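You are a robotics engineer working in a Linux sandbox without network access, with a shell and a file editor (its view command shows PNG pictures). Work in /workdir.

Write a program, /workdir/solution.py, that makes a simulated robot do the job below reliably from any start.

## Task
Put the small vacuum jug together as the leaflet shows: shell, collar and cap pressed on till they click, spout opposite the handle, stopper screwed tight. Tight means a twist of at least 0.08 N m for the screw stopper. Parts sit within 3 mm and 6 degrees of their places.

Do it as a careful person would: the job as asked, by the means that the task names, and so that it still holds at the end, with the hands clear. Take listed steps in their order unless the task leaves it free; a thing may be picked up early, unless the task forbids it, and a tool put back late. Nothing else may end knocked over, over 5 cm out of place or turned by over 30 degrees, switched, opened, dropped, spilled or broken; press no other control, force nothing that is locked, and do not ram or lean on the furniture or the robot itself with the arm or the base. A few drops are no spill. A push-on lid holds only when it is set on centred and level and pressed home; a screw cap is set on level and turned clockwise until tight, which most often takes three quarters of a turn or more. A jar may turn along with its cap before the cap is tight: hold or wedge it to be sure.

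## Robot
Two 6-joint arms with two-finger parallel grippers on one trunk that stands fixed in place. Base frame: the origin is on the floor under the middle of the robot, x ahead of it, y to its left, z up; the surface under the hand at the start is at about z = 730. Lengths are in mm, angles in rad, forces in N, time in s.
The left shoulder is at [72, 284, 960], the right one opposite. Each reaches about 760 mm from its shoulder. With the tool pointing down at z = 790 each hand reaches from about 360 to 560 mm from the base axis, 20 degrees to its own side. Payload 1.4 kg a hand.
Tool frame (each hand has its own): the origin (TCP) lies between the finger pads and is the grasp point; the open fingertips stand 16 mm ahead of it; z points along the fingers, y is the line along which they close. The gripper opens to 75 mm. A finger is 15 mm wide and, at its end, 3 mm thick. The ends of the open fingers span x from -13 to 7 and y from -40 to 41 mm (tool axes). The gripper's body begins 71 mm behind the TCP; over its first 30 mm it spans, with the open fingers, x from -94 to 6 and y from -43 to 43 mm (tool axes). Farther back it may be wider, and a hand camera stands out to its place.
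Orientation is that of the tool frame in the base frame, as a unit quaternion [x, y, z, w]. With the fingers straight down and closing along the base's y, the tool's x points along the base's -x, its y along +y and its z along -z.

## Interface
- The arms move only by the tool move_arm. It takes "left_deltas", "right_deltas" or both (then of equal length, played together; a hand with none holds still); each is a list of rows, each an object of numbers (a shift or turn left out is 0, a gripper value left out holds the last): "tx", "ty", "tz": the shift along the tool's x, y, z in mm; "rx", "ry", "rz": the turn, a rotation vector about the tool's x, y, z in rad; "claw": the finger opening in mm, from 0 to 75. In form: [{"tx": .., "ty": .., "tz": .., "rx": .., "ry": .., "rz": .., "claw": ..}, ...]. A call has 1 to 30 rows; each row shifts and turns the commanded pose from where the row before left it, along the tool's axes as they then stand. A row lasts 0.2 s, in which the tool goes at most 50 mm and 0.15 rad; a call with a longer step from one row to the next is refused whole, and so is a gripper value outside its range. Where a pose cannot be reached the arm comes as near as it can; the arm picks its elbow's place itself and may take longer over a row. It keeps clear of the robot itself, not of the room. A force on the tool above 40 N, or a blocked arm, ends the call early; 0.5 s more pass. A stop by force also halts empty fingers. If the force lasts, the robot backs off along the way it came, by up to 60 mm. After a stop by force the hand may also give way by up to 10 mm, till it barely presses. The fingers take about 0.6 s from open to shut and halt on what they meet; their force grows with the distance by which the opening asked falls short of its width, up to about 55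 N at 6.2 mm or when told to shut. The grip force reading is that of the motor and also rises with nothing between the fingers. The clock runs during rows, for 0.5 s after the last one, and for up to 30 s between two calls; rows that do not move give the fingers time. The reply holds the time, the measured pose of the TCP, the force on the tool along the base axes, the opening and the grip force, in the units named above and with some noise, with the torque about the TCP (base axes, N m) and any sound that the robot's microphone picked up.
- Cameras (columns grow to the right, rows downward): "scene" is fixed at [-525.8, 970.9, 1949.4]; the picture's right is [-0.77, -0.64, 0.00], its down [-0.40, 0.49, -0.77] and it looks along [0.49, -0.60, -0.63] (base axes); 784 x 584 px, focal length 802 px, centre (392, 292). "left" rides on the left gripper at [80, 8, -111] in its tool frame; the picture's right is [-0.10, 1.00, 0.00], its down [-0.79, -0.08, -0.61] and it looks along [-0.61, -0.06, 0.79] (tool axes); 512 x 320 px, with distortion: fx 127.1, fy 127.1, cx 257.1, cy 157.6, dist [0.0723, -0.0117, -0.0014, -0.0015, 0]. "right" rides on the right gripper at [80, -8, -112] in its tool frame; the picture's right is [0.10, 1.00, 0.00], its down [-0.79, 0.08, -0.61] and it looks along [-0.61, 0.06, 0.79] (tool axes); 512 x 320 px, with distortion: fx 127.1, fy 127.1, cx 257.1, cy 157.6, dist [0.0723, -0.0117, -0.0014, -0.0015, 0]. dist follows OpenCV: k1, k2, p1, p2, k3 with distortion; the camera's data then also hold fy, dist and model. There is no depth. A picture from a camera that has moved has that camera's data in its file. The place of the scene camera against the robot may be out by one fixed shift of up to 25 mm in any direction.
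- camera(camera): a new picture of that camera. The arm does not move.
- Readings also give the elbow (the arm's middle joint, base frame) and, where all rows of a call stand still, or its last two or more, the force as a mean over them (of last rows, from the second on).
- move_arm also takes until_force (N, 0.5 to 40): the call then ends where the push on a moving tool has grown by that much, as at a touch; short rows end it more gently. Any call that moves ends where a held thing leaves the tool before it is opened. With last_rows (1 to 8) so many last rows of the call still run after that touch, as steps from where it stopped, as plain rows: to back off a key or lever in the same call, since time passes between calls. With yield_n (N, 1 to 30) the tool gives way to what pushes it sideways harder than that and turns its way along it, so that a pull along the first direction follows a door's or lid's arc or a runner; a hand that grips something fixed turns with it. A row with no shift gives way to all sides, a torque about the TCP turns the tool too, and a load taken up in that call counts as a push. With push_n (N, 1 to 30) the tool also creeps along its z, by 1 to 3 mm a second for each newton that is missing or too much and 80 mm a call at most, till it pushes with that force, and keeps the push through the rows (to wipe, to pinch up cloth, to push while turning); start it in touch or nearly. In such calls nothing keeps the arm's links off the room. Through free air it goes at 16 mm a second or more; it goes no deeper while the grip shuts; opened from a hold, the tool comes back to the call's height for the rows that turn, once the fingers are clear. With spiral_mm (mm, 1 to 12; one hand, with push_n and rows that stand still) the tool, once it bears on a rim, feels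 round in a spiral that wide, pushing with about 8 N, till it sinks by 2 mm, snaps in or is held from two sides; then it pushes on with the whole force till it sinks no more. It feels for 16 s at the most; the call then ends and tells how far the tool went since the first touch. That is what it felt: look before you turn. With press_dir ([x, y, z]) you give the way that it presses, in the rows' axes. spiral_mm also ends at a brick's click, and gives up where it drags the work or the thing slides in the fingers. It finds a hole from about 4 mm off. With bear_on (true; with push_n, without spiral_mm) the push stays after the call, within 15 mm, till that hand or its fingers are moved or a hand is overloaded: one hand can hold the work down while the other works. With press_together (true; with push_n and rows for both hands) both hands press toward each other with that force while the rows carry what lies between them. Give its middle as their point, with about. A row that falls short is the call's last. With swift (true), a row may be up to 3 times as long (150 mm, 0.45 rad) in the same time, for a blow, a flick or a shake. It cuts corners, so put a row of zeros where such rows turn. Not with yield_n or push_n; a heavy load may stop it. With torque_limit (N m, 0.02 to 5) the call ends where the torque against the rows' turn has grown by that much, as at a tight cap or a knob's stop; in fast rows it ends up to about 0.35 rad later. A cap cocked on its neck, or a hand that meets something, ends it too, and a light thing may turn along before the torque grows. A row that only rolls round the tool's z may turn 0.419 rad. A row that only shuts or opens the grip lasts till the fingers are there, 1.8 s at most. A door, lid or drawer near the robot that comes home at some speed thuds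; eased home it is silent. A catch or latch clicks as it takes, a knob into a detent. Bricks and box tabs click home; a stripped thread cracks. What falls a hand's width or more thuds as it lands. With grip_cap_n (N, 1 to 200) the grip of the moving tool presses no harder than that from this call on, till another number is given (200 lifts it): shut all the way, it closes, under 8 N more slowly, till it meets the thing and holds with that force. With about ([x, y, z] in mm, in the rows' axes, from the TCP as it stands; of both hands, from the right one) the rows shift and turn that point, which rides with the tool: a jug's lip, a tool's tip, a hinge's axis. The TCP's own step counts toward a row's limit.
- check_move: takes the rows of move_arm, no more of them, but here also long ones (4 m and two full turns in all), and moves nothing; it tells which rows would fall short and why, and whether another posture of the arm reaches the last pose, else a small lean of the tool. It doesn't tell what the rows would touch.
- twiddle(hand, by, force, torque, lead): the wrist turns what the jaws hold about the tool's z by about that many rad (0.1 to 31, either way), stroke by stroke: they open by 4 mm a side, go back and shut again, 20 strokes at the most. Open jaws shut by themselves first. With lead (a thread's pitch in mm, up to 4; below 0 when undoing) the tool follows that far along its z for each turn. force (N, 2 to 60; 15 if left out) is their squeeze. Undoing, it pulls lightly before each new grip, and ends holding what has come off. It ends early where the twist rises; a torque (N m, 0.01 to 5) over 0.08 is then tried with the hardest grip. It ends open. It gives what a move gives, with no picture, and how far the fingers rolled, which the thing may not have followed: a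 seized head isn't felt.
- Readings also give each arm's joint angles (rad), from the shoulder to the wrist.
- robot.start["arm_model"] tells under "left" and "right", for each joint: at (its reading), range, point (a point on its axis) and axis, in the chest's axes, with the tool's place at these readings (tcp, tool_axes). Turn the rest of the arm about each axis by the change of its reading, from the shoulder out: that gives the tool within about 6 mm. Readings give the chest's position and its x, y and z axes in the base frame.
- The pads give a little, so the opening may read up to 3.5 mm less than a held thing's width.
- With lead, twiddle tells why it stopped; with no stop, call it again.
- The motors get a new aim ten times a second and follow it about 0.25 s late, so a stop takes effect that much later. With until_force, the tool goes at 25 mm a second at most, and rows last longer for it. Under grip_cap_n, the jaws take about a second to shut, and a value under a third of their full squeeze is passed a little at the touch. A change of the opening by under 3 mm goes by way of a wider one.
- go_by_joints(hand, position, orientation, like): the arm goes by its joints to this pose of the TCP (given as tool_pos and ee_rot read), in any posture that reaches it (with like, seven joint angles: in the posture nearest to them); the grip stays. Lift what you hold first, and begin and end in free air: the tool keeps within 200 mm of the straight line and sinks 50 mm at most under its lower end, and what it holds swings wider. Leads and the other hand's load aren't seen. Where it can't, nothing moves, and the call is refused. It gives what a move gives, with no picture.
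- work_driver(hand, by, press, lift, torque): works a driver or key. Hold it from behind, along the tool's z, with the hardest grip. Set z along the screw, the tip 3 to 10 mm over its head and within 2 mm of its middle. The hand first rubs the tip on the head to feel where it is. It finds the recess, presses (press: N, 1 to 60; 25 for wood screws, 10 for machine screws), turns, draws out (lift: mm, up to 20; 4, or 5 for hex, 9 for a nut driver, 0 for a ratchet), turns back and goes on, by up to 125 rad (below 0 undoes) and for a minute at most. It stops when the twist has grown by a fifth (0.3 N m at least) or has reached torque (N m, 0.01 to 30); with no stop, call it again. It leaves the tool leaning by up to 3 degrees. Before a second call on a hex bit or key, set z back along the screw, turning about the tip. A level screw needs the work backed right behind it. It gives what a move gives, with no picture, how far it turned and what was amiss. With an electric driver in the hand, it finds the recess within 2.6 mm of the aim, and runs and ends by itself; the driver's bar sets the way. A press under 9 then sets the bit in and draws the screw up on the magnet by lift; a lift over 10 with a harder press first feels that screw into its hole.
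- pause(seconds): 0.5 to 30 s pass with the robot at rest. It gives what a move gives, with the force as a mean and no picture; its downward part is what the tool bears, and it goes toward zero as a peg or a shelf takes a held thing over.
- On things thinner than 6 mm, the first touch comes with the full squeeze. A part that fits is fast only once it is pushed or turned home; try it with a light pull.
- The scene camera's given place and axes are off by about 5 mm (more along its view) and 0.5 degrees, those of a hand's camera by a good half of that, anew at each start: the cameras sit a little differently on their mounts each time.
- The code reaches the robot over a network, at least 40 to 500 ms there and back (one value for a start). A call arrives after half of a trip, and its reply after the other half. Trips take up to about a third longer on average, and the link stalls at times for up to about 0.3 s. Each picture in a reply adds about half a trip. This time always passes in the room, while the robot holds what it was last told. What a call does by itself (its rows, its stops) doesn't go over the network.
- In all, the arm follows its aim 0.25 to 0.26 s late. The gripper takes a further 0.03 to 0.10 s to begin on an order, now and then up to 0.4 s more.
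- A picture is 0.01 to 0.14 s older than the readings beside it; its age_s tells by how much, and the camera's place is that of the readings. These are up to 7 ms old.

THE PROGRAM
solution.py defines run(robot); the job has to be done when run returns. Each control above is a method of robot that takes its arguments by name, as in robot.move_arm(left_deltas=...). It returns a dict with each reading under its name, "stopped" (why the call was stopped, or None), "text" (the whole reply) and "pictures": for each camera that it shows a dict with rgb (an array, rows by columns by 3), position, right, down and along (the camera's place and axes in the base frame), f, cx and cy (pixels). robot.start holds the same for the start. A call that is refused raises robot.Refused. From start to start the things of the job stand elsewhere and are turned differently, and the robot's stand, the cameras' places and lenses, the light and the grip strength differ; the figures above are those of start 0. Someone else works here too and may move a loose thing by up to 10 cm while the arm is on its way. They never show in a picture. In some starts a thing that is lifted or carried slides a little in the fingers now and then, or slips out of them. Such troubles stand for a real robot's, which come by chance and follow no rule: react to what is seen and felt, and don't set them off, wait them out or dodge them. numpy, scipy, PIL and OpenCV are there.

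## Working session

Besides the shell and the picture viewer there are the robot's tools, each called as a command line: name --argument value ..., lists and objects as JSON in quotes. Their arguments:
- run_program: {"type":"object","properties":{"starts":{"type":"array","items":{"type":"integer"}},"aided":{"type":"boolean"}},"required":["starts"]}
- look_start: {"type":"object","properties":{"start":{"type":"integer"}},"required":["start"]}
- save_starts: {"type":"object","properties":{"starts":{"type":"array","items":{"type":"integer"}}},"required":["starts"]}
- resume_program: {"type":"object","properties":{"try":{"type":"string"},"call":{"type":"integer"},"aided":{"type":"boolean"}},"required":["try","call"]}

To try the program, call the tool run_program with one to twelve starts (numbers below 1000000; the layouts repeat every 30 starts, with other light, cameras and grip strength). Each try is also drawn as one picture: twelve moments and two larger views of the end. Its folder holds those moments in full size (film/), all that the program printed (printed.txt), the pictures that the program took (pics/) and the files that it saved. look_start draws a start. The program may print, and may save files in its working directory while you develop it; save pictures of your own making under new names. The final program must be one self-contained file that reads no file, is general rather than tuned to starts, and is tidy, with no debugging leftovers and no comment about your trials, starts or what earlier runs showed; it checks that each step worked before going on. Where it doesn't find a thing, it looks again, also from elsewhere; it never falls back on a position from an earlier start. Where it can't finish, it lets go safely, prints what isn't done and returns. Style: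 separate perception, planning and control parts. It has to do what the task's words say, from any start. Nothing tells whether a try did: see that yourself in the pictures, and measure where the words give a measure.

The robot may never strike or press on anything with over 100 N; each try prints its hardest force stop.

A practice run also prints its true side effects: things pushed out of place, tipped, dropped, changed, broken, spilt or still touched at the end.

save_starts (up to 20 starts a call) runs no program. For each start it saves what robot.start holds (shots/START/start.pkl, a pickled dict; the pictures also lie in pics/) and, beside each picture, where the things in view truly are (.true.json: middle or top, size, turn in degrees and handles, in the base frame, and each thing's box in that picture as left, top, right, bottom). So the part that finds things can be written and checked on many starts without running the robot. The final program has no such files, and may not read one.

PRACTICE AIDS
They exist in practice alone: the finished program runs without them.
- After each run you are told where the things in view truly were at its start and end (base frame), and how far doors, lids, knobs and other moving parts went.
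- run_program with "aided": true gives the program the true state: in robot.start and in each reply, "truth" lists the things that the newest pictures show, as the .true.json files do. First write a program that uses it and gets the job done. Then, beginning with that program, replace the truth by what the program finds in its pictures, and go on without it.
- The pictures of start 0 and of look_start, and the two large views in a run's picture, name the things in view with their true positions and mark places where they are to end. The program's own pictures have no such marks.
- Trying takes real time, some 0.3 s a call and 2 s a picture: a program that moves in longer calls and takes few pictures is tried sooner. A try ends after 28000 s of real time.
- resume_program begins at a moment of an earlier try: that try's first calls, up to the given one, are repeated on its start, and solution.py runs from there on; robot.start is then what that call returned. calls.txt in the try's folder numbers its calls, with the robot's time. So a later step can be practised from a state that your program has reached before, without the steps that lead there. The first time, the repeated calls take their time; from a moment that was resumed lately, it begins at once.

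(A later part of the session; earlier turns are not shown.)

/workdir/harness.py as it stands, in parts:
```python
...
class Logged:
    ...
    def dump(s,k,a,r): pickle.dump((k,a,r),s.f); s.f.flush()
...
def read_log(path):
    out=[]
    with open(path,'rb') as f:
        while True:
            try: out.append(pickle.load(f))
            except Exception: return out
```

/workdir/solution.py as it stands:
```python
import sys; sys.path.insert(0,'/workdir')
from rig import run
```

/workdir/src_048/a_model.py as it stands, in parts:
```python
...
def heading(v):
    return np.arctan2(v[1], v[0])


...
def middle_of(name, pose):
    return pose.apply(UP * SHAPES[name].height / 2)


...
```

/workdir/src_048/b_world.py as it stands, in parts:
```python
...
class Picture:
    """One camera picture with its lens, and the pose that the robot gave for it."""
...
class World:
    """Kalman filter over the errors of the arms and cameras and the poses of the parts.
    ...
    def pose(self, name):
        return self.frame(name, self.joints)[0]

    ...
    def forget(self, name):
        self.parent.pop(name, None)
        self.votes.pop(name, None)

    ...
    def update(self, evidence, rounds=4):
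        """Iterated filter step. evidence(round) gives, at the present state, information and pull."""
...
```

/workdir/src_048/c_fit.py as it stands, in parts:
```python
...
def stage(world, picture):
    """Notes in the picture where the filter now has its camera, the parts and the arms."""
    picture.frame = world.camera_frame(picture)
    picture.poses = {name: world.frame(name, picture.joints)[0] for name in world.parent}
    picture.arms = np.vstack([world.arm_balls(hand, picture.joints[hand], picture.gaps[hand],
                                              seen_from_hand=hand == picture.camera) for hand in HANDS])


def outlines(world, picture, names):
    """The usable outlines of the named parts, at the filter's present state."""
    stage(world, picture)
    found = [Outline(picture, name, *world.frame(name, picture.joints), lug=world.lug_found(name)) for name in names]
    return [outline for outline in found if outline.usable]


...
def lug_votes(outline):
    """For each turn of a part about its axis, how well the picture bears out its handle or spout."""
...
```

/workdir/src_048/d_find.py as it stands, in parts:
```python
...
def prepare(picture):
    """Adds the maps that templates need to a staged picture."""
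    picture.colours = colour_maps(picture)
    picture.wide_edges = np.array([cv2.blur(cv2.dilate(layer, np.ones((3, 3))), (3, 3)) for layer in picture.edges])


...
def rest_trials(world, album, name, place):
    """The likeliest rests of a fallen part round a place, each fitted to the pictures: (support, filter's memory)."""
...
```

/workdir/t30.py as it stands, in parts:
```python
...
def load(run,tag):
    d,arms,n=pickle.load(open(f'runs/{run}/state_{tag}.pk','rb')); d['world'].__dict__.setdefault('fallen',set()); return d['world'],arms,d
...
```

```bash
cd /workdir; cat src/f_control.py; cat rig.py; cat t61.py
```

```text
# ======================================================================================
# Control
# ======================================================================================

FIRM = 30  # N, the fingers' force on a part that is carried


class Arms:
    """Moves the arms by their joints. The aim leads each joint by what friction and load hold back."""

    FRICTION = np.array([[0.4, 0.2, 0.3, 0.6, 0.7, 0.6], [0, 0.11, 0.11, 0.12, 0.12, 0]]) * DEG
    STIFFNESS = np.array([80, 80, 80, 10, 10, 10]) * 1000.0

    def __init__(self, robot, world):
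        self.robot, self.world = robot, world
        self.aim = {hand: world.kin[hand].at.copy() for hand in HANDS}
        self.command = {hand: world.kin[hand].tool for hand in HANDS}
        self.load = {hand: np.zeros(6) for hand in HANDS}
        self.weight = {hand: 0.0 for hand in HANDS}
        self.reply, self.heard = robot.start, []

    def take(self, reply):
        self.reply = reply
        self.heard += [sound.strip() for line in reply["text"].splitlines() if line.startswith("heard:")
                       for sound in line[6:].split(",")]
        for hand in HANDS:
            self.world.note_tool(hand, Pose(reply[hand + "_tool_pos"], Rotation.from_quat(reply[hand + "_ee_rot"]).as_matrix()))
            self.world.gaps[hand] = reply[hand + "_finger_gap"]
        return reply

    def read(self, hand):
        return self.world.joints[hand].q

    def friction(self, hand, q):
        """How far friction lets each joint lag; it grows with the weight on the joint."""
        return self.FRICTION[0] + self.FRICTION[1] * np.abs(self.world.weight_torques(hand, q))

    def holding(self, hand, q):
        """The aim that holds the arm, with what it carries, at a posture."""
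        tool, points, axes = self.world.kin[hand].chain(q)
        return q + self.load[hand] + np.cross(axes, tool.p - points)[:, 2] * self.weight[hand] / self.STIFFNESS

    def picture(self, camera):
        return self.world.stamp(Picture(camera, self.robot.camera(camera=camera)["pictures"][camera]))

    def play(self, hand, aims, claws=None, **options):
        """Sends one row for each aim, or more where the step is too long for a row. Tells if all were reached."""
        kin, rows = self.world.kin[hand], []
        for aim, claw in zip(aims, claws or [None] * len(aims)):
            step = self.command[hand].inv() @ kin.forward(aim)
            count = 1 + int(max(np.linalg.norm(step.p) / 42, np.linalg.norm(rotvec(step.R)) / 0.13))
            for q in np.linspace(self.aim[hand], aim, count + 1)[1:]:
                step = self.command[hand].inv() @ kin.forward(q)
                shift, turn = np.round(step.p, 1), np.round(rotvec(step.R), 4)
                self.command[hand] = self.command[hand] @ Pose(shift, rot(turn))
                rows.append(dict(zip(("tx", "ty", "tz", "rx", "ry", "rz"), np.r_[shift, turn].tolist())))
                if claw is not None:
                    rows[-1]["claw"] = float(np.clip(claw, 0, OPEN))
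            self.aim[hand] = np.array(aim)
        for first in range(0, len(rows), 30):
            try:
                reply = self.take(self.robot.move_arm(**{hand + "_deltas": rows[first:first + 30]}, **options))
            except self.robot.Refused as refusal:
                reply = {"stopped": str(refusal)}
            if reply["stopped"] or "out of reach" in reply["text"]:
                self.take_over(hand)
                if reply["stopped"]:
                    raise Trouble(reply["stopped"])
                return False
        return True

    def take_over(self, hand):
        """After a stop the robot's aim is its own: sets it to where the arm stands."""
        self.aim[hand] = self.within(hand, self.holding(hand, self.read(hand)))
        pose = self.command[hand] = self.world.kin[hand].forward(self.aim[hand])
        with contextlib.suppress(self.robot.Refused):
            self.take(self.robot.go_by_joints(hand=hand, position=pose.p.tolist(),
                                              orientation=Rotation.from_matrix(pose.R).as_quat().tolist()))

    def within(self, hand, q):
        kin = self.world.kin[hand]
        return np.clip(q, kin.limits[:, 0] + 0.004, kin.limits[:, 1] - 0.004)

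    def follow(self, hand, way, pace=30, **options):
        """Goes through postures at `pace` mm a row."""
        points = [self.read(hand)]
        for q in way:
            points += list(np.linspace(points[-1], q, 2 + int(sweep(points[-1], q) / pace))[1:])
            if pace > 12 and q is not way[-1]:
                points.append(q)
        aims, side = [], np.clip((self.aim[hand] - self.holding(hand, points[0])) / self.friction(hand, points[0]), -1, 1)
        for before, q in zip(points, points[1:]):
            side = np.clip(side + (q - before) / (0.08 * DEG), -1, 1)
            aims.append(self.within(hand, self.holding(hand, q) + 0.9 * side * self.friction(hand, q)))
        return self.play(hand, aims + aims[-1:], **options)

    def travel(self, hand, goal, margins=(22,)):
        """Goes to a posture if there is a free way to it."""
        room, self.load[hand] = Room(self.world, hand), np.clip(self.load[hand], -0.5 * DEG, 0.5 * DEG)
        way = next(filter(None, (room.path(goal, margin) for margin in margins)), None)
        return way is not None and self.follow(hand, way)

    def posture(self, hand, tool):
        q = self.world.reading_for(hand, tool)
        if q is None or self.world.kin[hand].slack(q) < 0:
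            raise Trouble("a pose is out of the %s arm's reach" % hand)
        return q

    def straight(self, hand, tool, pace):
        """Postures every `pace` mm on the straight way to a pose."""
        start = self.world.tool(hand)
        turn = rotvec(tool.R @ start.R.T)
        count = 1 + int((np.linalg.norm(tool.p - start.p) + 200 * np.linalg.norm(turn)) / pace)
        return [self.posture(hand, Pose(start.p + s * (tool.p - start.p), rot(s * turn) @ start.R))
                for s in np.arange(1, count + 1) / count]

    def line(self, hand, tool, pace=8):
        return self.follow(hand, self.straight(hand, tool, pace), 12)

    def sway(self, hand, way, cycles=3, lead=0.0, learn=False, strength=1.35, **options):
        """Goes slowly through postures while the aims swing about them, so that the joints don't stick."""
        goal, course = way[-1], way[-1] - way[max(len(way) - 3, 0)]
        way = np.array([self.holding(hand, q) for q in way]) + lead
        count = 4 * cycles
        swing = (-1.0) ** (np.arange(count) // 2) * np.minimum(strength, 0.65 + 0.065 * np.arange(count)[::-1])
        along = np.linspace(0, len(way) - 1, count - 2)
        points = np.stack([np.interp(along, range(len(way)), joint) for joint in way.T], 1)
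        points = np.vstack([points, way[-1], way[-1]])
        friction = self.friction(hand, goal)
        points += 0.3 * friction * np.clip(course / (1.5 * DEG), -1, 1)
        aims = points + swing[:, None] * friction * self.world.kin[hand].signs * [1, 1, -1, 1, -1, 1]
        self.world.joints[hand] = Joints(self.read(hand))
        done = self.play(hand, [self.within(hand, q) for q in np.vstack([aims, points[-2:]])], **options)
        if done and learn:
            self.load[hand] = np.clip(self.load[hand] + learn * (goal - self.read(hand)), -2.5 * DEG, 2.5 * DEG)
        return done

    def settle(self, hand, tool, point=PINCH, within=0.8, rounds=5):
        """Brings the point (in the tool's frame) to where the pose has it, and learns the joints' load."""
        for turn in range(rounds):
            self.sway(hand, [self.posture(hand, tool)], learn=0.8 if turn < 2 else 0.5)
            if np.linalg.norm((self.world.tool(hand).apply(point) - tool.apply(point)) * [1, 1, 0.6]) < within:
                return True
        return False

    def dipped(self, hand, q, depth):
        """The posture with the shoulder alone turned so that the tool is lower by `depth`."""
        tool, points, axes = self.world.kin[hand].chain(q)
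        return q - np.eye(6)[1] * depth / np.cross(axes[1], tool.p - points[1])[2]

    def dip(self, hand, depth):
        """Lowers the tool by the shoulder alone. The other joints stay stuck, so its course is exact."""
        goal = self.dipped(hand, self.read(hand), depth)
        lead = np.sign(goal - self.read(hand)) * self.friction(hand, goal)
        aims = np.tile(self.aim[hand], (5, 1))
        aims[:, 1] = np.linspace(self.holding(hand, self.read(hand)) + lead / 2, self.holding(hand, goal) + lead, 4)[[0, 1, 2, 3, 3], 1]
        return self.play(hand, list(aims))

    def glide(self, hand, tool, strength=1.0, **options):
        """Takes the tool straight to a pose, swaying."""
        way = self.straight(hand, tool, 10)
        return self.sway(hand, [self.read(hand)] + way, 2 + len(way) // 2, strength=strength, **options)

    def relax(self, hand):
        """Takes the strain out of the joints."""
        aim = self.within(hand, self.holding(hand, self.read(hand)))
        self.play(hand, list(np.linspace(self.aim[hand], aim, 4)[1:]))

    def strain(self, hand, point, force, torque=np.zeros(3)):
        """The lead of the aim at which the arm bears on a point with a force (N) and a torque (N mm)."""
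        _, points, axes = self.world.true_chain(hand, self.world.joints[hand])
        return (np.cross(axes, point - points) @ force + axes @ torque) / self.STIFFNESS

    def twist(self, hand, axis):
        """The torque (N m) that resists a clockwise turn about an upright axis through a point."""
        lever = (self.world.tool(hand).p - axis) / 1000
        return self.reply[hand + "_ft_torque"][2] + np.cross(lever, self.reply[hand + "_ft_force"])[2]

    def fingers(self, hand, gap, force=FIRM):
        self.play(hand, [self.aim[hand]] * 3, [gap] * 3, grip_cap_n=force)
        return self.world.gaps[hand]


class Thread:
    """Follows the screwing of the stopper. Near the end its seal is squeezed, and then it meets a firm stop.

    The steps grow small there, since a twist of twice TIGHT would wrench the collar off; so could a hard grip.
    """

    DEPTH, TURNS, TIGHT = 6.0, 3 * np.pi, 0.19

    def __init__(self):
        self.turned, self.twists, self.tight = 0.0, [], False

    @property
    def height(self):
        return self.DEPTH * max(1 - self.turned / self.TURNS, 0)

    @property
    def ending(self):
        return self.rise(1) > 0.08 or self.turned > self.TURNS - 45 * DEG

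    @property
    def bearing(self):
        """The force with which the hand bears down, so that the table holds the jug."""
        return 4.5 if self.turned > self.TURNS - 45 * DEG else 1.5

    @property
    def grip(self):
        """The fingers' force: it grows if the stopper is not tight when it should be."""
        return float(np.interp(self.turned - self.TURNS, [0, 120 * DEG], [7, 20]))

    @property
    def step(self):
        if self.rise(3) > 0.07:
            return 1 * DEG
        return (3 if self.ending else 12) * DEG

    def rise(self, count):
        """By how much the last twists exceed those of the free run, which are the joints' friction."""
        return np.mean(self.twists[-count:]) - np.median(self.twists[:36]) if len(self.twists) > 4 else 0.0

    def seen(self, height):
        if abs(height - self.height) > 2.5:
            self.turned = self.TURNS * np.clip(1 - height / self.DEPTH, 0, 1)

    def note(self, step, twist):
        self.turned += step
        self.twists.append(twist)
        self.tight = self.height < 1.5 and self.rise(1) > self.TIGHT and self.rise(5) > 0.09
"""practice rig: lays parts over on purpose, so that standing them up can be tried"""
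from dj import *
import json,glob
rng=np.random.default_rng(5)
def layout(j):
    T=truth_table(j.rb.truth.values())
    def d(s):
        U=truth_table(json.load(open(f'/workdir/shots/{s}/pics/000_scene.true.json'))['things']); return np.median([np.linalg.norm(T[n][0]-U[n][0]) for n in T if n in U])
    return min(range(30),key=d)
def truth(j,name): return [t for t in j.rb.truth.values() if NAMES.get(t['name'])==name][0]
def let_fall(j,name,angle):
    W,A=j.world,j.arms; here=W.pose(name); costs=grip_costs(W,name,here)
    if name=='collar': costs=costs+np.where(np.abs(np.sin(TURNS))<0.6,0,np.inf)
    costs=costs-(PITCHES>=30*DEG)[None,:,None]*3*(angle>100)+(PITCHES>49*DEG)[None,:,None]*9
    h,p,k=np.unravel_index(costs.argmin(),costs.shape); m=Move(HANDS[h],here.yaw+TURNS[k],PITCHES[p],here); j.take(name,m); h=m.hand
    spots=sorted(free_spots(W,name),key=lambda s:s[1]+np.linalg.norm(s[0]-here.p[:2])/400)[:25]; R=Room(W,h,75,other=False); hold=W.relative(h,name); best=(1e9,None)
    for n in range(30000):
        if n%3000==2999:
            if best[1] is not None: break
            angle-=10
        spot=spots[rng.integers(len(spots))][0]; z=rng.uniform(35,170); az=heading(spot-W.kin[h].base[:2])+rng.uniform(-2.1,2.1)
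        t=pinching(np.append(spot,TABLE+z),az,m.pitch+rng.choice([-1,1])*angle*DEG)
        if z<best[0] and (q:=reachable(W,h,t,5*DEG)) is not None and R.clearance(q)>14: best=(z,q)
    j.go(h,best[1]); j.p('#RIG lets',name,'fall from',int(best[0]),'tilt',int(W.pose(name).tilt/DEG))
    A.weight[h]=0; A.fingers(h,75); W.lose(name); A.relax(h); A.relax(h)
def push_over(j,name):
    W,A=j.world,j.arms; P=W.pose(name); best=(-1e9,None)
    for h in HANDS:
        R=Room(W,h,0,other=False)
        for d in TURNS:
            u=rot(UP*d)[:,0]; az=heading(P.p-W.kin[h].base); pts=[P.p+UP*146+u*s for s in (-55,-20,20,60,95)]
            if name=='shell' and abs(wrap(d-P.yaw))<50*DEG: continue
            for pitch in (10,30,45):
                qs=[reachable(W,h,pinching(x,az,pitch*DEG)) for x in pts]
                if any(q is None for q in qs) or R.clearance(qs[0])<8 or min(R.clearance(q,[name]) for q in qs)<-10: continue
                lie=resting(name,(P.p+u*(SHAPES[name].radius+90))[:2],rot(UP*d)@rot([0,np.pi/2,0])); g=min(standing_gap(W,name,lie),60)-np.linalg.norm(middle_of(name,lie)[:2]-[400,0])/15
                if g>best[0]: best=(g,h,qs)
    _,h,qs=best; A.fingers(h,0); j.go(h,qs[0]); A.follow(h,qs[1:],10); A.follow(h,[Room(W,h).raised(qs[-1],60)],15); j.p('#RIG pushed',name); W.lose(name); A.fingers(h,75)
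class Rig(Dev):
    def examine(s,name):
        s.name=name; W=s.world; s.need(name); album=[]; ks=[]
        for h in s.close_views(name,55,30,40): album.append(s.arms.picture(h)); ks.append(s.rb.n)
        with open('rests.pk','ab') as o: pickle.dump((name,ks,[(p.joints,p.gaps) for p in album],truth(s,name),{k:v for k,v in W.__dict__.items() if k!='lens'}),o)
        fit=S.fit_picture; S.fit_picture=S._fit; place=middle_of(name,W.pose(name))[:2]; W.forget(name)
        for p in album: stage(W,p); prepare(p)
        trials=[]
        for sup,mem in rest_trials(W,album,name,place): P=W.pose(name); trials.append((sup,P.tilt/DEG,heading(P.R[:,2])/DEG,mem))
        S.fit_picture=fit; t=truth(s,name); trials.sort(key=lambda x:-x[0])
        s.p('#examine',name,'true tilt',t['tilt'],'age',s.rb.n-t['call'],' '.join('%.2f/t%d/%d'%x[:3] for x in trials))
        good=[x for x in trials if abs(x[1]-t['tilt'])<40 or name=='buffer' and x[1]==0 and t['tilt']>170]
        if good and good[0] is not trials[0]: s.p('#WRONG REST')
        W.recall((good or trials)[0][3]); s.p('#  ',s.truth_of(name))
        cv2.imwrite(f'x_{s.rb.n:03d}_{name}.jpg',np.vstack([overlay(W,p,3) for p in album])[...,::-1])
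        if (good or trials)[0][0]<2*SEEN: raise Trouble('unclear')
    def turn_over(s,name):
        s.save('turn%d'%s.rb.n); c,m=turning_grip(s.world,name,s.world.pose(name))
        if m: s.p('#turn',name,'%.1f'%c,m.hand,'pitch %d az %d'%(m.pitch/DEG,wrap(m.azimuth)/DEG))
        Job.turn_over(s,name); s.p('#turned',name,'tilt %d'%(s.world.pose(name).tilt/DEG))
    def find_swing(s,name,hand):
        a=s.world.pose(name).tilt; Job.find_swing(s,name,hand); s.p('#swing %d -> %d'%(a/DEG,s.world.pose(name).tilt/DEG),s.tr(name))
    def practise(s,name,angle):
        s.name=name; s.world.failed={h:[] for h in HANDS}
        try:
            s.find('scene'); s.inspect(name); push_over(s,name) if PARTS[name].heavy else let_fall(s,name,angle)
        except Exception: s.p('#RIG failed',traceback.format_exc()[-300:])
        s.world.failed={h:[] for h in HANDS}; s.save('fell_'+name)
        for attempt in (1,2,3):
            try:
                s.recover(name,attempt); s.p('#fell',s.tr(name)); s.world.fallen.add(name); s.stand_up(name); s.p('#STOOD',name,s.tr(name)); return
            except Trouble as e: s.p('trouble',e,s.tr(name))
            except Exception: s.p('CRASH',traceback.format_exc())
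        s.p('#GAVE UP',name)
        with contextlib.suppress(Exception): s.free_hands()
        if name not in s.world.parent: s.world.put_on_table(name,standing(truth(s,name)['centre'][:2]),20)
SETS=[[('cap',160),('infuser',80),('shell',0)],[('seal',160),('collar',90),('liner',0)],[('stopper',160),('collar',160),('cap',160)],[('stopper',90),('seal',160),('infuser',80),('shell',0)]]
def run(robot):
    j=Rig(robot)
    try:
        j.find(pictures=SURVEY); k=layout(j); j.p('#layout',k)
        for name,angle in SETS[k%4]: j.practise(name,angle)
        j.clear_hands(); j.look('scene'); j.p('END',j.tr())
    except Exception: j.p('CRASH',traceback.format_exc())
"""dry run of the rig's planning and of examine on the logged upside-down cap"""
from t30 import *
from harness import read_log
import time
L=read_log('runs/045_start151/log.pk')[:470]
d,arms,n=pickle.load(open('runs/045_start151/state_t444.pk','rb')); W=d['world']; W.fallen=set(); W.forget('cap')
album=[]
for k in range(445,462):
    r=L[k][2]
    if 'left_tool_pos' in r:
        for h in HANDS: W.note_tool(h,read_pose(r,h)); W.gaps[h]=r[h+'_finger_gap']
    if k in (451,458,461): album.append(W.stamp(Picture('right',r['pictures']['right'])))
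for p in album: stage(W,p); prepare(p)
t=time.time()
for sup,mem in rest_trials(W,album,'cap',np.array([450,-180.])): print('%.2f'%sup,int(W.pose('cap').tilt/DEG),W.pose('cap').p)
print(time.time()-t)
W.forget('cap'); W.lose('cap'); s=Search(W); t=time.time(); s.add(album[0]); print(time.time()-t,W.missing(),W.pose('cap').tilt)
```

```bash
cd /workdir; cat t30.py harness.py | head -150; ls runs/048_start221 | head -50
```

```text
from dv import *
from S import *
import sys
def load(run,tag):
    d,arms,n=pickle.load(open(f'runs/{run}/state_{tag}.pk','rb')); d['world'].__dict__.setdefault('fallen',set()); return d['world'],arms,d
if __name__=='__main__':
  for run,tag,name,hand,az,p in (('040_start111','t165','seal','left',59,0),('040_start106','t256','stopper','right',60,27),('040_start106','t316','stopper','left',-105,10)):
    W,arms,d=load(run,tag); R=Room(W,hand); q=reachable(W,hand,grasp(name,W.pose(name),az*DEG,p*DEG))
    print(run,'q',q/DEG,'now',W.joints[hand].q/DEG,'root',W.root(name),R.clearance(W.joints[hand].q))
    for h in (0,10,20,30,45,60,100): print(h,R.raised(q,h)/DEG,'%.1f %.1f'%(R.clearance(R.raised(q,h)),R.clearance(R.raised(q,h),[name])))
    print(W.kin[hand].limits.T/DEG)
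"""dev wrapper: logs every call for offline study"""
import pickle, zlib, numpy as np, time
class Logged:
    def __init__(s,robot,first=0):
        s.robot=robot; s.start=robot.start; s.Refused=robot.Refused; s.n=first; s.f=open('log.pk','wb'); s.dump('start',{},robot.start); s.truth={}; s.note(robot.start)
    def dump(s,k,a,r): pickle.dump((k,a,r),s.f); s.f.flush()
    def note(s,r):
        for t in r.get('truth') or []: s.truth[t['name']]=dict(t,call=s.n)
    def __getattr__(s,k):
        def call(**a):
            r=getattr(s.robot,k)(**a); s.n+=1; s.dump(k,a,r); s.note(r); return r
        return call
def read_log(path):
    out=[]
    with open(path,'rb') as f:
        while True:
            try: out.append(pickle.load(f))
            except Exception: return out
calls.txt
film
film.png
log.pk
o_016_left.jpg
o_016_right.jpg
o_016_scene.jpg
o_017_scene.jpg
o_020_left.jpg
o_023_left.jpg
o_029_left.jpg
o_041_left.jpg
o_051_left.jpg
o_054_left.jpg
o_058_left.jpg
o_061_left.jpg
o_077_scene.jpg
o_081_left.jpg
o_084_left.jpg
o_090_left.jpg
o_105_left.jpg
o_105_right.jpg
o_105_scene.jpg
o_114_left.jpg
o_117_left.jpg
o_121_left.jpg
o_123_left.jpg
o_140_left.jpg
o_143_left.jpg
o_148_left.jpg
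o_151_left.jpg
o_163_scene.jpg
o_166_right.jpg
o_169_right.jpg
o_177_right.jpg
o_226_left.jpg
o_226_right.jpg
o_226_scene.jpg
o_266_left.jpg
o_266_right.jpg
o_266_scene.jpg
o_308_left.jpg
o_308_right.jpg
o_308_scene.jpg
o_313_scene.jpg
o_341_left.jpg
o_341_right.jpg
o_341_scene.jpg
o_351_left.jpg
o_354_left.jpg
```

```bash
cd /workdir; cat dj.py; cat replay.py; cat build.py
```

```text
"""dev harness round Job: logging, truth boot, saved states"""
from dv import *
from S import *
import resource, harness, pickle, sys, traceback, os, time
def fmt(v): return '['+' '.join('%.1f'%x for x in v)+']'
SAVE_AT=[]
class Dev(Job):
    def __init__(s,robot,state=None):
        s.out=open('out.txt','w',buffering=1); s.t0=time.time()
        if not hasattr(robot,'log'): os.system('cp -r /workdir/src /workdir/dj.py .')
        if state is None: s.rb=harness.Logged(robot); Job.__init__(s,s.rb)
        else:
            d,arms,n=pickle.load(open(state,'rb')); s.rb=harness.Logged(robot,n); s.__dict__.update(dict(done=[],hushed=0,fitted=list(d.get("done",[]))),**d); s.world.__dict__.setdefault('votes',{}); s.world.__dict__.setdefault('fallen',set()); s.world.__dict__.setdefault('failed',{h:[] for h in HANDS}); s.world.__dict__.setdefault('first_doubt',0*s.world.P); s.arms=Arms(s.rb,s.world); s.arms.__dict__.update(arms)
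        A=s.arms; take=A.take
        def logged(reply):
            n=len(A.heard); r=take(reply); s.line(r,A.heard[n:])
            if s.rb.n in SAVE_AT: s.save(s.rb.n)
            return r
        A.take=logged; play=A.play
        def played(hand,*a,**k): s.hand=hand; return play(hand,*a,**k)
        A.play=played; s.hand='left'
        fp=S.__dict__.setdefault('_fit',S.fit_picture)
        def fitted(W,pic,names,fine=True):
            if not fine: return fp(W,pic,names,False)
            if W is s.world and getattr(s,'name','') in os.environ.get('PRI','').split(): s.dump_prior(pic)
            v=fp(W,pic,names)
            if W is s.world:
                if v: s.p('  look',pic.camera,' '.join('%s %.2f/%.1f'%(n[:4],*x) for n,x in v.items() if x[0]<.3 or W.parent.get(n) or n in('foot',getattr(s,'name',''))),s.held(),s.truth_of(getattr(s,'name','')))
                cv2.imwrite(f'o_{s.rb.n:03d}_{pic.camera}.jpg',overlay(W,pic,3 if pic.camera!='scene' else 2)[...,::-1])
            return v
        S.fit_picture=fitted
    def dump_prior(s,pic):
        W=s.world; f=sys._getframe(2); names=[]
        while f: names.append(f.f_code.co_name); f=f.f_back
        with open('priors.pk','ab') as o: pickle.dump((s.rb.n,pic.camera,getattr(s,'name',''),names[:4],{k:v for k,v in W.__dict__.items() if k!='lens'}),o)
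    def p(s,*a): print('[%d]'%s.rb.n,*a,file=s.out)
    def truth_of(s,name):
        t=[t for t in s.rb.truth.values() if NAMES.get(t['name'])==name and t['call']==s.rb.n]
        if not t or name not in s.world.parent: return ''
        t=t[0]; P=s.world.pose(name); c=P.apply([{'shell':22,'collar':8.5}.get(name,0),0,SHAPES[name].height/2])
        return '| true %s z%d-%d t%d err %s'%(fmt(t['centre'][:2]),*t['foot_top_z'],t['tilt'],fmt(c-t['centre']))+(' yaw %d err %.1f%s'%(t['yaw'],wrap(P.yaw-(t['yaw']+180*(name=='shell'))*DEG)/DEG,'?'*(name in s.world.votes)) if name in('shell','collar') else '')
    def in_hand(s,n,p):
        W=s.world; t=[t for t in s.rb.truth.values() if NAMES.get(t['name'])==n and t['call']==s.rb.n]; T=W.tool(p); ax=W.relative(n,p).R[:,2]
        return ' {%s %d %.1f %.1f %s}'%(n[:4],np.degrees(np.arctan2(ax[0],-ax[2])),W.relative(n,p).inv().apply(PINCH)[2],(W.relative(n,p).p-PINCH)@np.cross(ax,[0,1,0]),'%.0f'%(wrap(t[0]['yaw']*DEG-heading(T.R[:,1]))/DEG) if t else '-')
    def held(s):
        W=s.world; o=''
        for n,p in W.parent.items():
            if p in HANDS or n==getattr(s,'name','') and p:
                P=W.pose(n)
                if PARTS[n].on in W.parent and np.linalg.norm((P.p-seat_of(W,n).p)[:2])<25: o+=' off%s lean%s'%(fmt(P.p-seat_of(W,n).p),fmt(P.R[:2,2]/DEG))
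                if p in HANDS and sys._getframe(1).f_code.co_name=='fitted': r=W.relative(n,p).inv(); o+=' pinch%s'%fmt(r.apply(PINCH))+s.in_hand(n,p)
        return o
    def line(s,r,heard):
        f=sys._getframe(2); names=[]
        while f:
            if '/src' in f.f_code.co_filename and f.f_code.co_name not in('play','run','fit','set_on','follow'): names.append(f.f_code.co_name)
            f=f.f_back
        h=s.hand; s.p('/'.join(names[:3][::-1]),h[0],s.held() or fmt(s.world.tool(h).apply(PINCH)),'F',fmt(r[h+'_ft_force']),'gap',r[h+'_finger_gap'],'STOP '+r['stopped'] if r['stopped'] else '','HEARD %s'%heard if heard else '')
    def save(s,tag):
        d={k:v for k,v in s.__dict__.items() if k not in('out','rb','arms','t0')}
        pickle.dump((d,{k:v for k,v in s.arms.__dict__.items() if k not in('robot','world','take','play')},s.rb.n),open(f'state_{tag}.pk','wb')); s.p('STATE',tag,'t=%d cpu=%d rss=%d'%(time.time()-s.t0,time.process_time(),resource.getrusage(0).ru_maxrss/1024))
    def take(s,name,move):
        s.name=name; s.p('MOVE',name,move.hand,'pitch %d az %d'%(move.pitch/DEG,wrap(move.azimuth)/DEG),fmt(s.world.pose(name).p),'->',fmt(move.goal.p)); Job.take(s,name,move)
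    def fit(s,name):
        s.save('pre_'+name); Job.fit(s,name); s.p('DONE',name)
    def fasten(s,name):
        s.name=name; s.save('fasten_'+name); Job.fasten(s,name); s.p('#fastened',name,'%.1f'%(s.spout_error()/DEG),s.tr('shell','collar'))
    def note(s,t):
        k=getattr(s,'k',0); s.k=len(t.twists)
        s.p('#stroke turned %d'%(t.turned/DEG),' '.join('%d'%(100*x) for x in t.twists[k:]),t.tight,s.tr('shell','collar','stopper'))
    def tr(s,*names):
        o=''
        for t in s.rb.truth.values():
            n=NAMES.get(t['name'])
            if n and (not names or n in names): o+=' %s(%d,%d z%d-%d y%d t%d)'%(n[:4],*t['centre'][:2],*t['foot_top_z'],t['yaw'],t['tilt'])
        return o
    def stroke(s,hand,pitch,az,t): r=Job.stroke(s,hand,pitch,az,t); s.note(t); return r
    def step(s,n):
        s.name=n
        try: Job.step(s,n)
        except Trouble as e: s.p('trouble',e,s.tr(n)); s.save('t%d'%s.rb.n); raise
        except Exception: s.p('CRASH',traceback.format_exc()); s.save('t%d'%s.rb.n); raise
    def recover(s,n,afresh=1):
        try: Job.recover(s,n,afresh); s.p('#recovered',s.errors())
        except Trouble as e: s.p('trouble in recover',e,s.tr(n)); raise
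        except Exception: s.p('CRASH',traceback.format_exc()); raise
    def errors(s):
        T=truth_table(s.rb.truth.values()); W=s.world
        return ' '.join('%s:%s'%(n[:3],'%d'%np.linalg.norm((W.pose(n).p-T[n][0])[:2]) if n in W.parent and n in T else '-') for n in PARTS)
    def find(s,*a,**k):
        n=s.rb.n; Job.find(s,*a,**k)
        if s.rb.n>n+1: s.p('#found',s.errors())
def guarded(robot,f,state=None):
    j=Dev(robot,state)
    try: f(j)
    except Trouble as e: j.p('TROUBLE',e,j.tr(getattr(j,'name',''))); j.save('trouble')
    except Exception: j.p('CRASH',traceback.format_exc())

def whole(j): j.work(); j.clear_hands(); j.look('scene'); j.p('END',j.tr())
"""exact offline replay of a run with the current src: python replay.py RUN [calls to save]; output in rp/RUN"""
import sys,os,shutil
sys.path.insert(0,'/workdir')
from harness import read_log
run=sys.argv[1]; L=read_log(f'/workdir/runs/{run}/log.pk')
class Fake:
    log=True; Refused=RuntimeError; start=L[0][2]; n=0
    def __getattr__(s,k):
        def call(**a):
            s.n+=1
            if s.n>=len(L) or L[s.n][0]!=k or L[s.n][1]!=a: print(run,'diverged at',s.n,'of',len(L)); os._exit(0)
            return L[s.n][2]
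        return call
d=f'/workdir/rp/{run}'; shutil.rmtree(d,ignore_errors=True); os.makedirs(d); os.chdir(d)
import dj; dj.SAVE_AT+=list(map(int,sys.argv[2:])); dj.cv2.imwrite=lambda *a:0; dj.overlay=lambda *a:dj.np.zeros((1,1,3))
g={}; exec(open(f'/workdir/runs/{run}/solution.py').read(),g); g['run'](Fake()); os.remove('log.pk'); print(run,'ok')
import sys,glob
def source(): return ''.join(open(f).read() for f in sorted(glob.glob('/workdir/src/[a-z]_*.py')))
def load():
    import os; SRC=os.environ.get('SRC','src')
    import types
    m=types.ModuleType('S'); sys.modules['S']=m
    for f in sorted(glob.glob(f'/workdir/{SRC}/[a-z]_*.py')): exec(compile(open(f).read(),f,'exec'),m.__dict__)
    return m
if __name__=='__main__':
    open('/workdir/solution.py','w').write(source())
```

```bash
cd /workdir; cat > t63.py <<'E'
"""cache the examine cases of the rig"""
from t30 import *
from harness import read_log
import glob
cases=[]
for d in sorted(glob.glob('runs/048_start*')):
    L=read_log(d+'/log.pk'); R=read_log(d+'/rests.pk')
    for name,ks,jg,t,wd in R:
        pics=[]
        for k,(j,g) in zip(ks,jg):
            cam=L[k][1]['camera']; pics.append((cam,L[k][2]['pictures'][cam],j,g))
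        cases.append((d[-3:],name,ks,pics,t,wd))
pickle.dump(cases,open('rest_cases.pk','wb')); print(len(cases))
import collections; print(collections.Counter((c[1],int(round(c[4]['tilt']/90)*90)) for c in cases))
E
OMP_NUM_THREADS=1 python t63.py; ls -la rest_cases.pk; sed -n '/^\[34[89]\]/,/^\[357\]/p' runs/048_start221/out.txt | cut -c1-200; grep -A3 "RIG failed" runs/048_start21[256]/out.txt | cut -c1-200
```

```text
95
Counter({('shell', 90): 10, ('collar', 90): 8, ('liner', 90): 8, ('cap', 180): 7, ('seal', 180): 7, ('cap', 0): 6, ('seal', 0): 6, ('collar', 0): 6, ('stopper', 0): 6, ('cap', 90): 5, ('seal', 90): 5, ('collar', 180): 5, ('infuser', 90): 4, ('infuser', 0): 4, ('stopper', 90): 3, ('shell', 0): 2, ('stopper', 180): 2, ('liner', 0): 1})
-rw-r--r-- 1 agent agent 167606622 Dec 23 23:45 rest_cases.pk
[348] #examine shell true tilt 94 age 0 0.78/t94/-120 0.34/t94/-132 0.26/t94/-90 0.24/t94/-105 0.22/t93/46 0.19/t94/0 0.14/t0/0 0.12/t94/90
[348] #   | true [290.0 477.0] z681-856 t94 err [-9.3 -6.3 1.0] yaw 152 err -0.2
[348] STATE turn348 t=1488 cpu=391 rss=589
[348] #turn shell 1.6 left pitch 4 az 59
[349] turn_over/grip/fingers l [256.8 492.5 878.7] F [0.6 -1.0 2.4] gap 75.1  
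[350] grip/go/travel l [223.8 414.8 814.5] F [-0.5 1.5 1.9] gap 75.1  
[351]   look left foot 0.84/0.8 shel 0.80/0.9  | true [290.0 477.0] z681-856 t94 err [-9.1 -6.4 1.0] yaw 152 err -0.1
[352] stand_up/turn_over/grip l [226.0 414.2 783.4] F [-0.8 1.0 1.9] gap 75.1  
[353] grip/settle/sway l [226.2 413.8 780.2] F [0.1 1.8 -0.4] gap 75.1  
[354]   look left foot 0.77/0.5 shel 0.78/0.7  | true [290.0 477.0] z681-856 t94 err [-9.1 -6.4 0.9] yaw 152 err -0.1
[355] grip/settle/sway l [225.7 414.0 773.4] F [-0.7 -0.2 0.1] gap 75.1  
[356] turn_over/grip/fingers l [225.6 414.0 773.4] F [0.6 0.0 -0.6] gap 55.6  
[356] trouble the fingers do not hold the shell  shel(290,477 z681-856 y152 t94)
[357] recover/free_hands/relax l [225.6 414.0 773.4] F [0.8 -0.5 -0.1] gap 55.6  
runs/048_start212/out.txt:[119] #RIG failed kdir/rig.py", line 24, in let_fall
runs/048_start212/out.txt-    j.go(h,best[1]); j.p('#RIG lets',name,'fall from',int(best[0]),'tilt',int(W.pose(name).tilt/DEG))
runs/048_start212/out.txt-    ~~~~^^^^^^^^^^^
runs/048_start212/out.txt-  File "/workdir/src/g_job.py", line 157, in go
--
runs/048_start212/out.txt:[158] #RIG failed ,**k)
runs/048_start212/out.txt-                                                 ~~~~^^^^^^^^^^^^^
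runs/048_start212/out.txt-  File "/workdir/src/f_control.py", line 70, in play
runs/048_start212/out.txt-    raise Trouble(reply["stopped"])
--
runs/048_start215/out.txt:[33] #RIG failed kdir/rig.py", line 24, in let_fall
runs/048_start215/out.txt-    j.go(h,best[1]); j.p('#RIG lets',name,'fall from',int(best[0]),'tilt',int(W.pose(name).tilt/DEG))
runs/048_start215/out.txt-    ~~~~^^^^^^^^^^^
runs/048_start215/out.txt-  File "/workdir/src/g_job.py", line 157, in go
--
runs/048_start216/out.txt:[27] #RIG failed )
runs/048_start216/out.txt-    ~~~~~~~~~^^^^^^^^^^^^
runs/048_start216/out.txt-  File "/workdir/src/g_job.py", line 187, in grip
runs/048_start216/out.txt-    self.feel_hold(name, hand)
```

```bash
cd /workdir; grep -hE "^\[[0-9]+\] trouble" runs/0{39,40,41,42,43,44,45,46}_*/out.txt | grep -E " t(8[0-9]|9[0-9]|1[0-9][0-9])\)" | sed -E 's/.*  //' | sort | uniq -c | sort -rn | head -20; ls runs | sed 's/_.*//' | uniq -c | tail -14
```

```text
      1 cap(452,-188 z730-745 y86 t180)
      1 cap(324,45 z936-952 y173 t179)
      1 cap(324,45 z936-952 y-179 t179)
      1 cap(323,46 z936-951 y151 t180)
      1 cap(322,47 z936-952 y-169 t179)
      1 cap(322,46 z936-952 y77 t179)
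      1 cap(322,46 z936-952 y180 t179)
      1 cap(322,46 z936-951 y138 t180)
     10 035
      1 036
      1 037
     12 038
     12 039
     10 040
      2 041
      3 042
      3 043
     10 044
     12 045
     12 046
      3 047
     12 048grep: runs/041_*/out.txt: No such file or directory
```

```bash
cd /workdir; cat > t64.py <<'E'
"""rest trials on cached cases: python t64.py names [half]"""
from t30 import *
import time
cases=pickle.load(open('rest_cases.pk','rb'))
def setup(c):
    run,name,ks,pics,t,wd=c
    W=World.__new__(World); W.__dict__.update(copy.deepcopy(wd)); album=[]
    for cam,data,j,g in pics: p=Picture(cam,data); p.joints,p.gaps=j,g; album.append(p)
    place=middle_of(name,W.pose(name))[:2]; W.forget(name)
    for p in album: stage(W,p); prepare(p)
    return W,album,place
if __name__=='__main__':
  sel=[c for c in cases if c[1] in sys.argv[1].split(',')]
  if len(sys.argv)>2: sel=sel[int(sys.argv[2])::2]
  for c in sel:
    run,name,ks,pics,t,wd=c; W,album,place=setup(c); t0=time.time(); R=[]
    for sup,mem in rest_trials(W,album,name,place):
        P=W.pose(name); lug=''
        if len(SHAPES[name].tube):
            v=sum(lug_votes(o) for p in album for o in outlines(W,p,[name])); lug='/L%d%s'%(np.max(v),'?'*(name in W.votes))
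        R.append((sup,'%.2f/t%d/%d%s'%(sup,P.tilt/DEG,heading(P.R[:,2])/DEG,lug)))
    R.sort(key=lambda r:-r[0]); print(run,ks[-1],name,'true t%d y%d'%(t['tilt'],t['yaw']),'off %d'%np.linalg.norm(place-t['centre'][:2]),' '.join(r[1] for r in R[:4]),'%ds'%(time.time()-t0),flush=True)
E
export OMP_NUM_THREADS=1; (python t64.py collar 0 > a.txt &  python t64.py collar 1 > b.txt; wait); cat a.txt b.txt | sort
```

```text
211 144 collar true t180 y116 off 6 0.67/t179/8/L9 0.56/t0/175/L0? 0.29/t90/-43/L0? 0.21/t89/131/L1? 17s
211 169 collar true t180 y134 off 10 0.59/t179/19/L13 0.48/t0/106/L0? 0.29/t90/18/L0? 0.23/t89/30/L0? 18s
211 197 collar true t90 y-36 off 10 0.85/t90/54/L2? 0.84/t90/55/L2? 0.75/t89/-125/L5? 0.72/t89/-125/L5? 15s
211 233 collar true t180 y52 off 3 0.77/t179/45/L9? 0.64/t0/-136/L0? 0.41/t89/49/L0? 0.36/t89/-133/L0? 15s
211 258 collar true t90 y168 off 23 0.83/t90/78/L6 0.83/t90/78/L7 0.66/t90/-101/L2? 0.54/t89/-97/L2? 15s
211 296 collar true t0 y16 off 3 0.87/t0/168/L26 0.79/t179/29/L1? 0.36/t90/122/L8? 0.35/t89/48/L13 17s
212 144 collar true t0 y171 off 5 0.80/t179/107/L0? 0.79/t0/-149/L18 0.30/t90/15/L0? 0.25/t89/34/L0? 18s
215 120 collar true t90 y53 off 16 0.85/t90/-36/L8? 0.79/t89/143/L0? 0.78/t90/143/L0? 0.28/t90/-16/L3? 17s
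215 144 collar true t90 y-4 off 18 0.84/t90/-93/L2? 0.82/t90/-94/L2? 0.73/t90/86/L0? 0.73/t90/86/L0? 10s
215 171 collar true t0 y132 off 11 0.84/t0/19/L15 0.83/t179/152/L2? 0.34/t90/-10/L0? 0.31/t89/13/L9 16s
215 93 collar true t90 y-146 off 6 0.83/t90/-56/L0? 0.82/t90/-56/L0? 0.81/t89/123/L19 0.34/t90/132/L5? 10s
216 101 collar true t90 y179 off 59 0.82/t89/-90/L5? 0.70/t90/89/L2? 0.31/t89/-115/L4? 0.30/t89/69/L6? 15s
216 133 collar true t0 y57 off 11 0.82/t0/178/L21 0.78/t179/-3/L0? 0.39/t90/-29/L19 0.30/t89/-60/L4? 15s
216 76 collar true t180 y-162 off 7 0.83/t179/-42/L17 0.67/t0/138/L0? 0.33/t90/-28/L0? 0.29/t90/150/L12 16s
219 136 collar true t90 y-134 off 1 0.57/t90/137/L16 0.54/t90/-44/L0? 0.48/t89/-50/L0? 0.35/t90/-32/L7? 16s
219 162 collar true t0 y132 off 7 0.74/t0/-160/L15 0.73/t179/8/L0? 0.35/t90/26/L4? 0.33/t90/-154/L5? 13s
220 137 collar true t180 y88 off 8 0.81/t179/33/L16 0.66/t0/-152/L4? 0.35/t90/-9/L0? 0.34/t90/166/L2? 17s
220 165 collar true t90 y7 off 59 0.86/t90/96/L3? 0.86/t90/96/L3? 0.80/t90/96/L4? 0.69/t90/-82/L0? 17s
220 196 collar true t0 y-29 off 13 0.83/t179/-10/L0? 0.80/t0/179/L15 0.23/t89/-82/L7? 0.23/t90/-43/L2? 13s
```

```bash
cd /workdir; export OMP_NUM_THREADS=1; (python t64.py liner,shell 0 > a.txt &  python t64.py liner,shell 1 > b.txt; wait); cat a.txt b.txt | sort -k3,3 -k1,2
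```

```text
211 326 liner true t90 y-164 off 726 0.31/t89/-178 0.27/t90/2 0.22/t90/1 0.14/t0/0 9s
211 342 liner true t90 y-164 off 719 0.14/t89/-3 0.14/t90/29 0.11/t90/-150 0.09/t0/0 9s
211 371 liner true t90 y-164 off 723 0.17/t90/90 0.14/t90/0 0.12/t90/-165 0.11/t90/-90 7s
215 195 liner true t90 y52 off 404 0.31/t90/-112 0.26/t0/131 0.22/t90/119 0.21/t90/180 10s
215 218 liner true t90 y52 off 401 0.32/t90/31 0.31/t89/-89 0.28/t90/85 0.23/t89/-78 9s
219 182 liner true t90 y24 off 363 0.27/t89/-89 0.23/t90/89 0.22/t90/105 0.21/t90/-135 6s
219 202 liner true t90 y24 off 2 0.27/t89/-51 0.20/t89/-75 0.18/t90/-45 0.17/t90/90 7s
219 233 liner true t90 y24 off 2 0.58/t89/-65 0.30/t89/-75 0.27/t90/-15 0.26/t90/-90 6s
219 268 liner true t0 y4 off 2 0.63/t0/83 0.22/t90/12 0.19/t89/1 0.14/t90/-120 6s
210 200 shell true t0 y-92 off 18 0.63/t0/-71/L56 0.26/t94/105/L0? 0.23/t94/-90/L0? 0.22/t94/59/L0? 15s
213 261 shell true t94 y91 off 17 0.76/t93/3/L6? 0.37/t93/10/L0? 0.18/t94/90/L0? 0.15/t0/0/L-9? 18s
213 274 shell true t94 y91 off 18 0.68/t94/3/L8 0.27/t94/-15/L0? 0.25/t94/14/L4? 0.24/t94/28/L1? 15s
213 306 shell true t94 y91 off 18 0.76/t94/3/L19 0.44/t94/12/L6? 0.24/t94/-11/L0? 0.21/t0/0/L-7? 16s
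214 403 shell true t94 y-29 off 496 0.26/t94/165/L2? 0.26/t94/29/L1? 0.25/t94/150/L0? 0.24/t94/180/L1? 15s
217 241 shell true t0 y-89 off 16 0.68/t0/18/L69 0.22/t94/-59/L0? 0.21/t94/-45/L0? 0.21/t94/90/L0? 12s
218 200 shell true t94 y24 off 16 0.66/t93/-63/L23 0.22/t94/-93/L0? 0.22/t94/45/L0? 0.21/t94/-165/L0? 17s
218 217 shell true t94 y24 off 15 0.50/t93/-62/L6? 0.26/t93/-42/L1? 0.25/t94/-75/L9? 0.24/t94/29/L2? 13s
218 246 shell true t94 y24 off 15 0.61/t94/-61/L0? 0.36/t93/-106/L0? 0.36/t93/-52/L0? 0.30/t93/-71/L0? 17s
221 348 shell true t94 y152 off 26 0.78/t94/-120/L11 0.34/t94/-132/L14 0.26/t94/-90/L8? 0.24/t94/-105/L4? 12s
221 373 shell true t94 y152 off 26 0.80/t94/-119/L9 0.30/t94/-66/L0? 0.23/t94/-30/L0? 0.21/t94/59/L5? 13s
221 433 shell true t94 y151 off 24 0.78/t94/-120/L3? 0.31/t93/-135/L0? 0.25/t94/-105/L8? 0.17/t94/-90/L4? 13s
```

View /workdir/runs/048_start219/x_182_liner.jpg

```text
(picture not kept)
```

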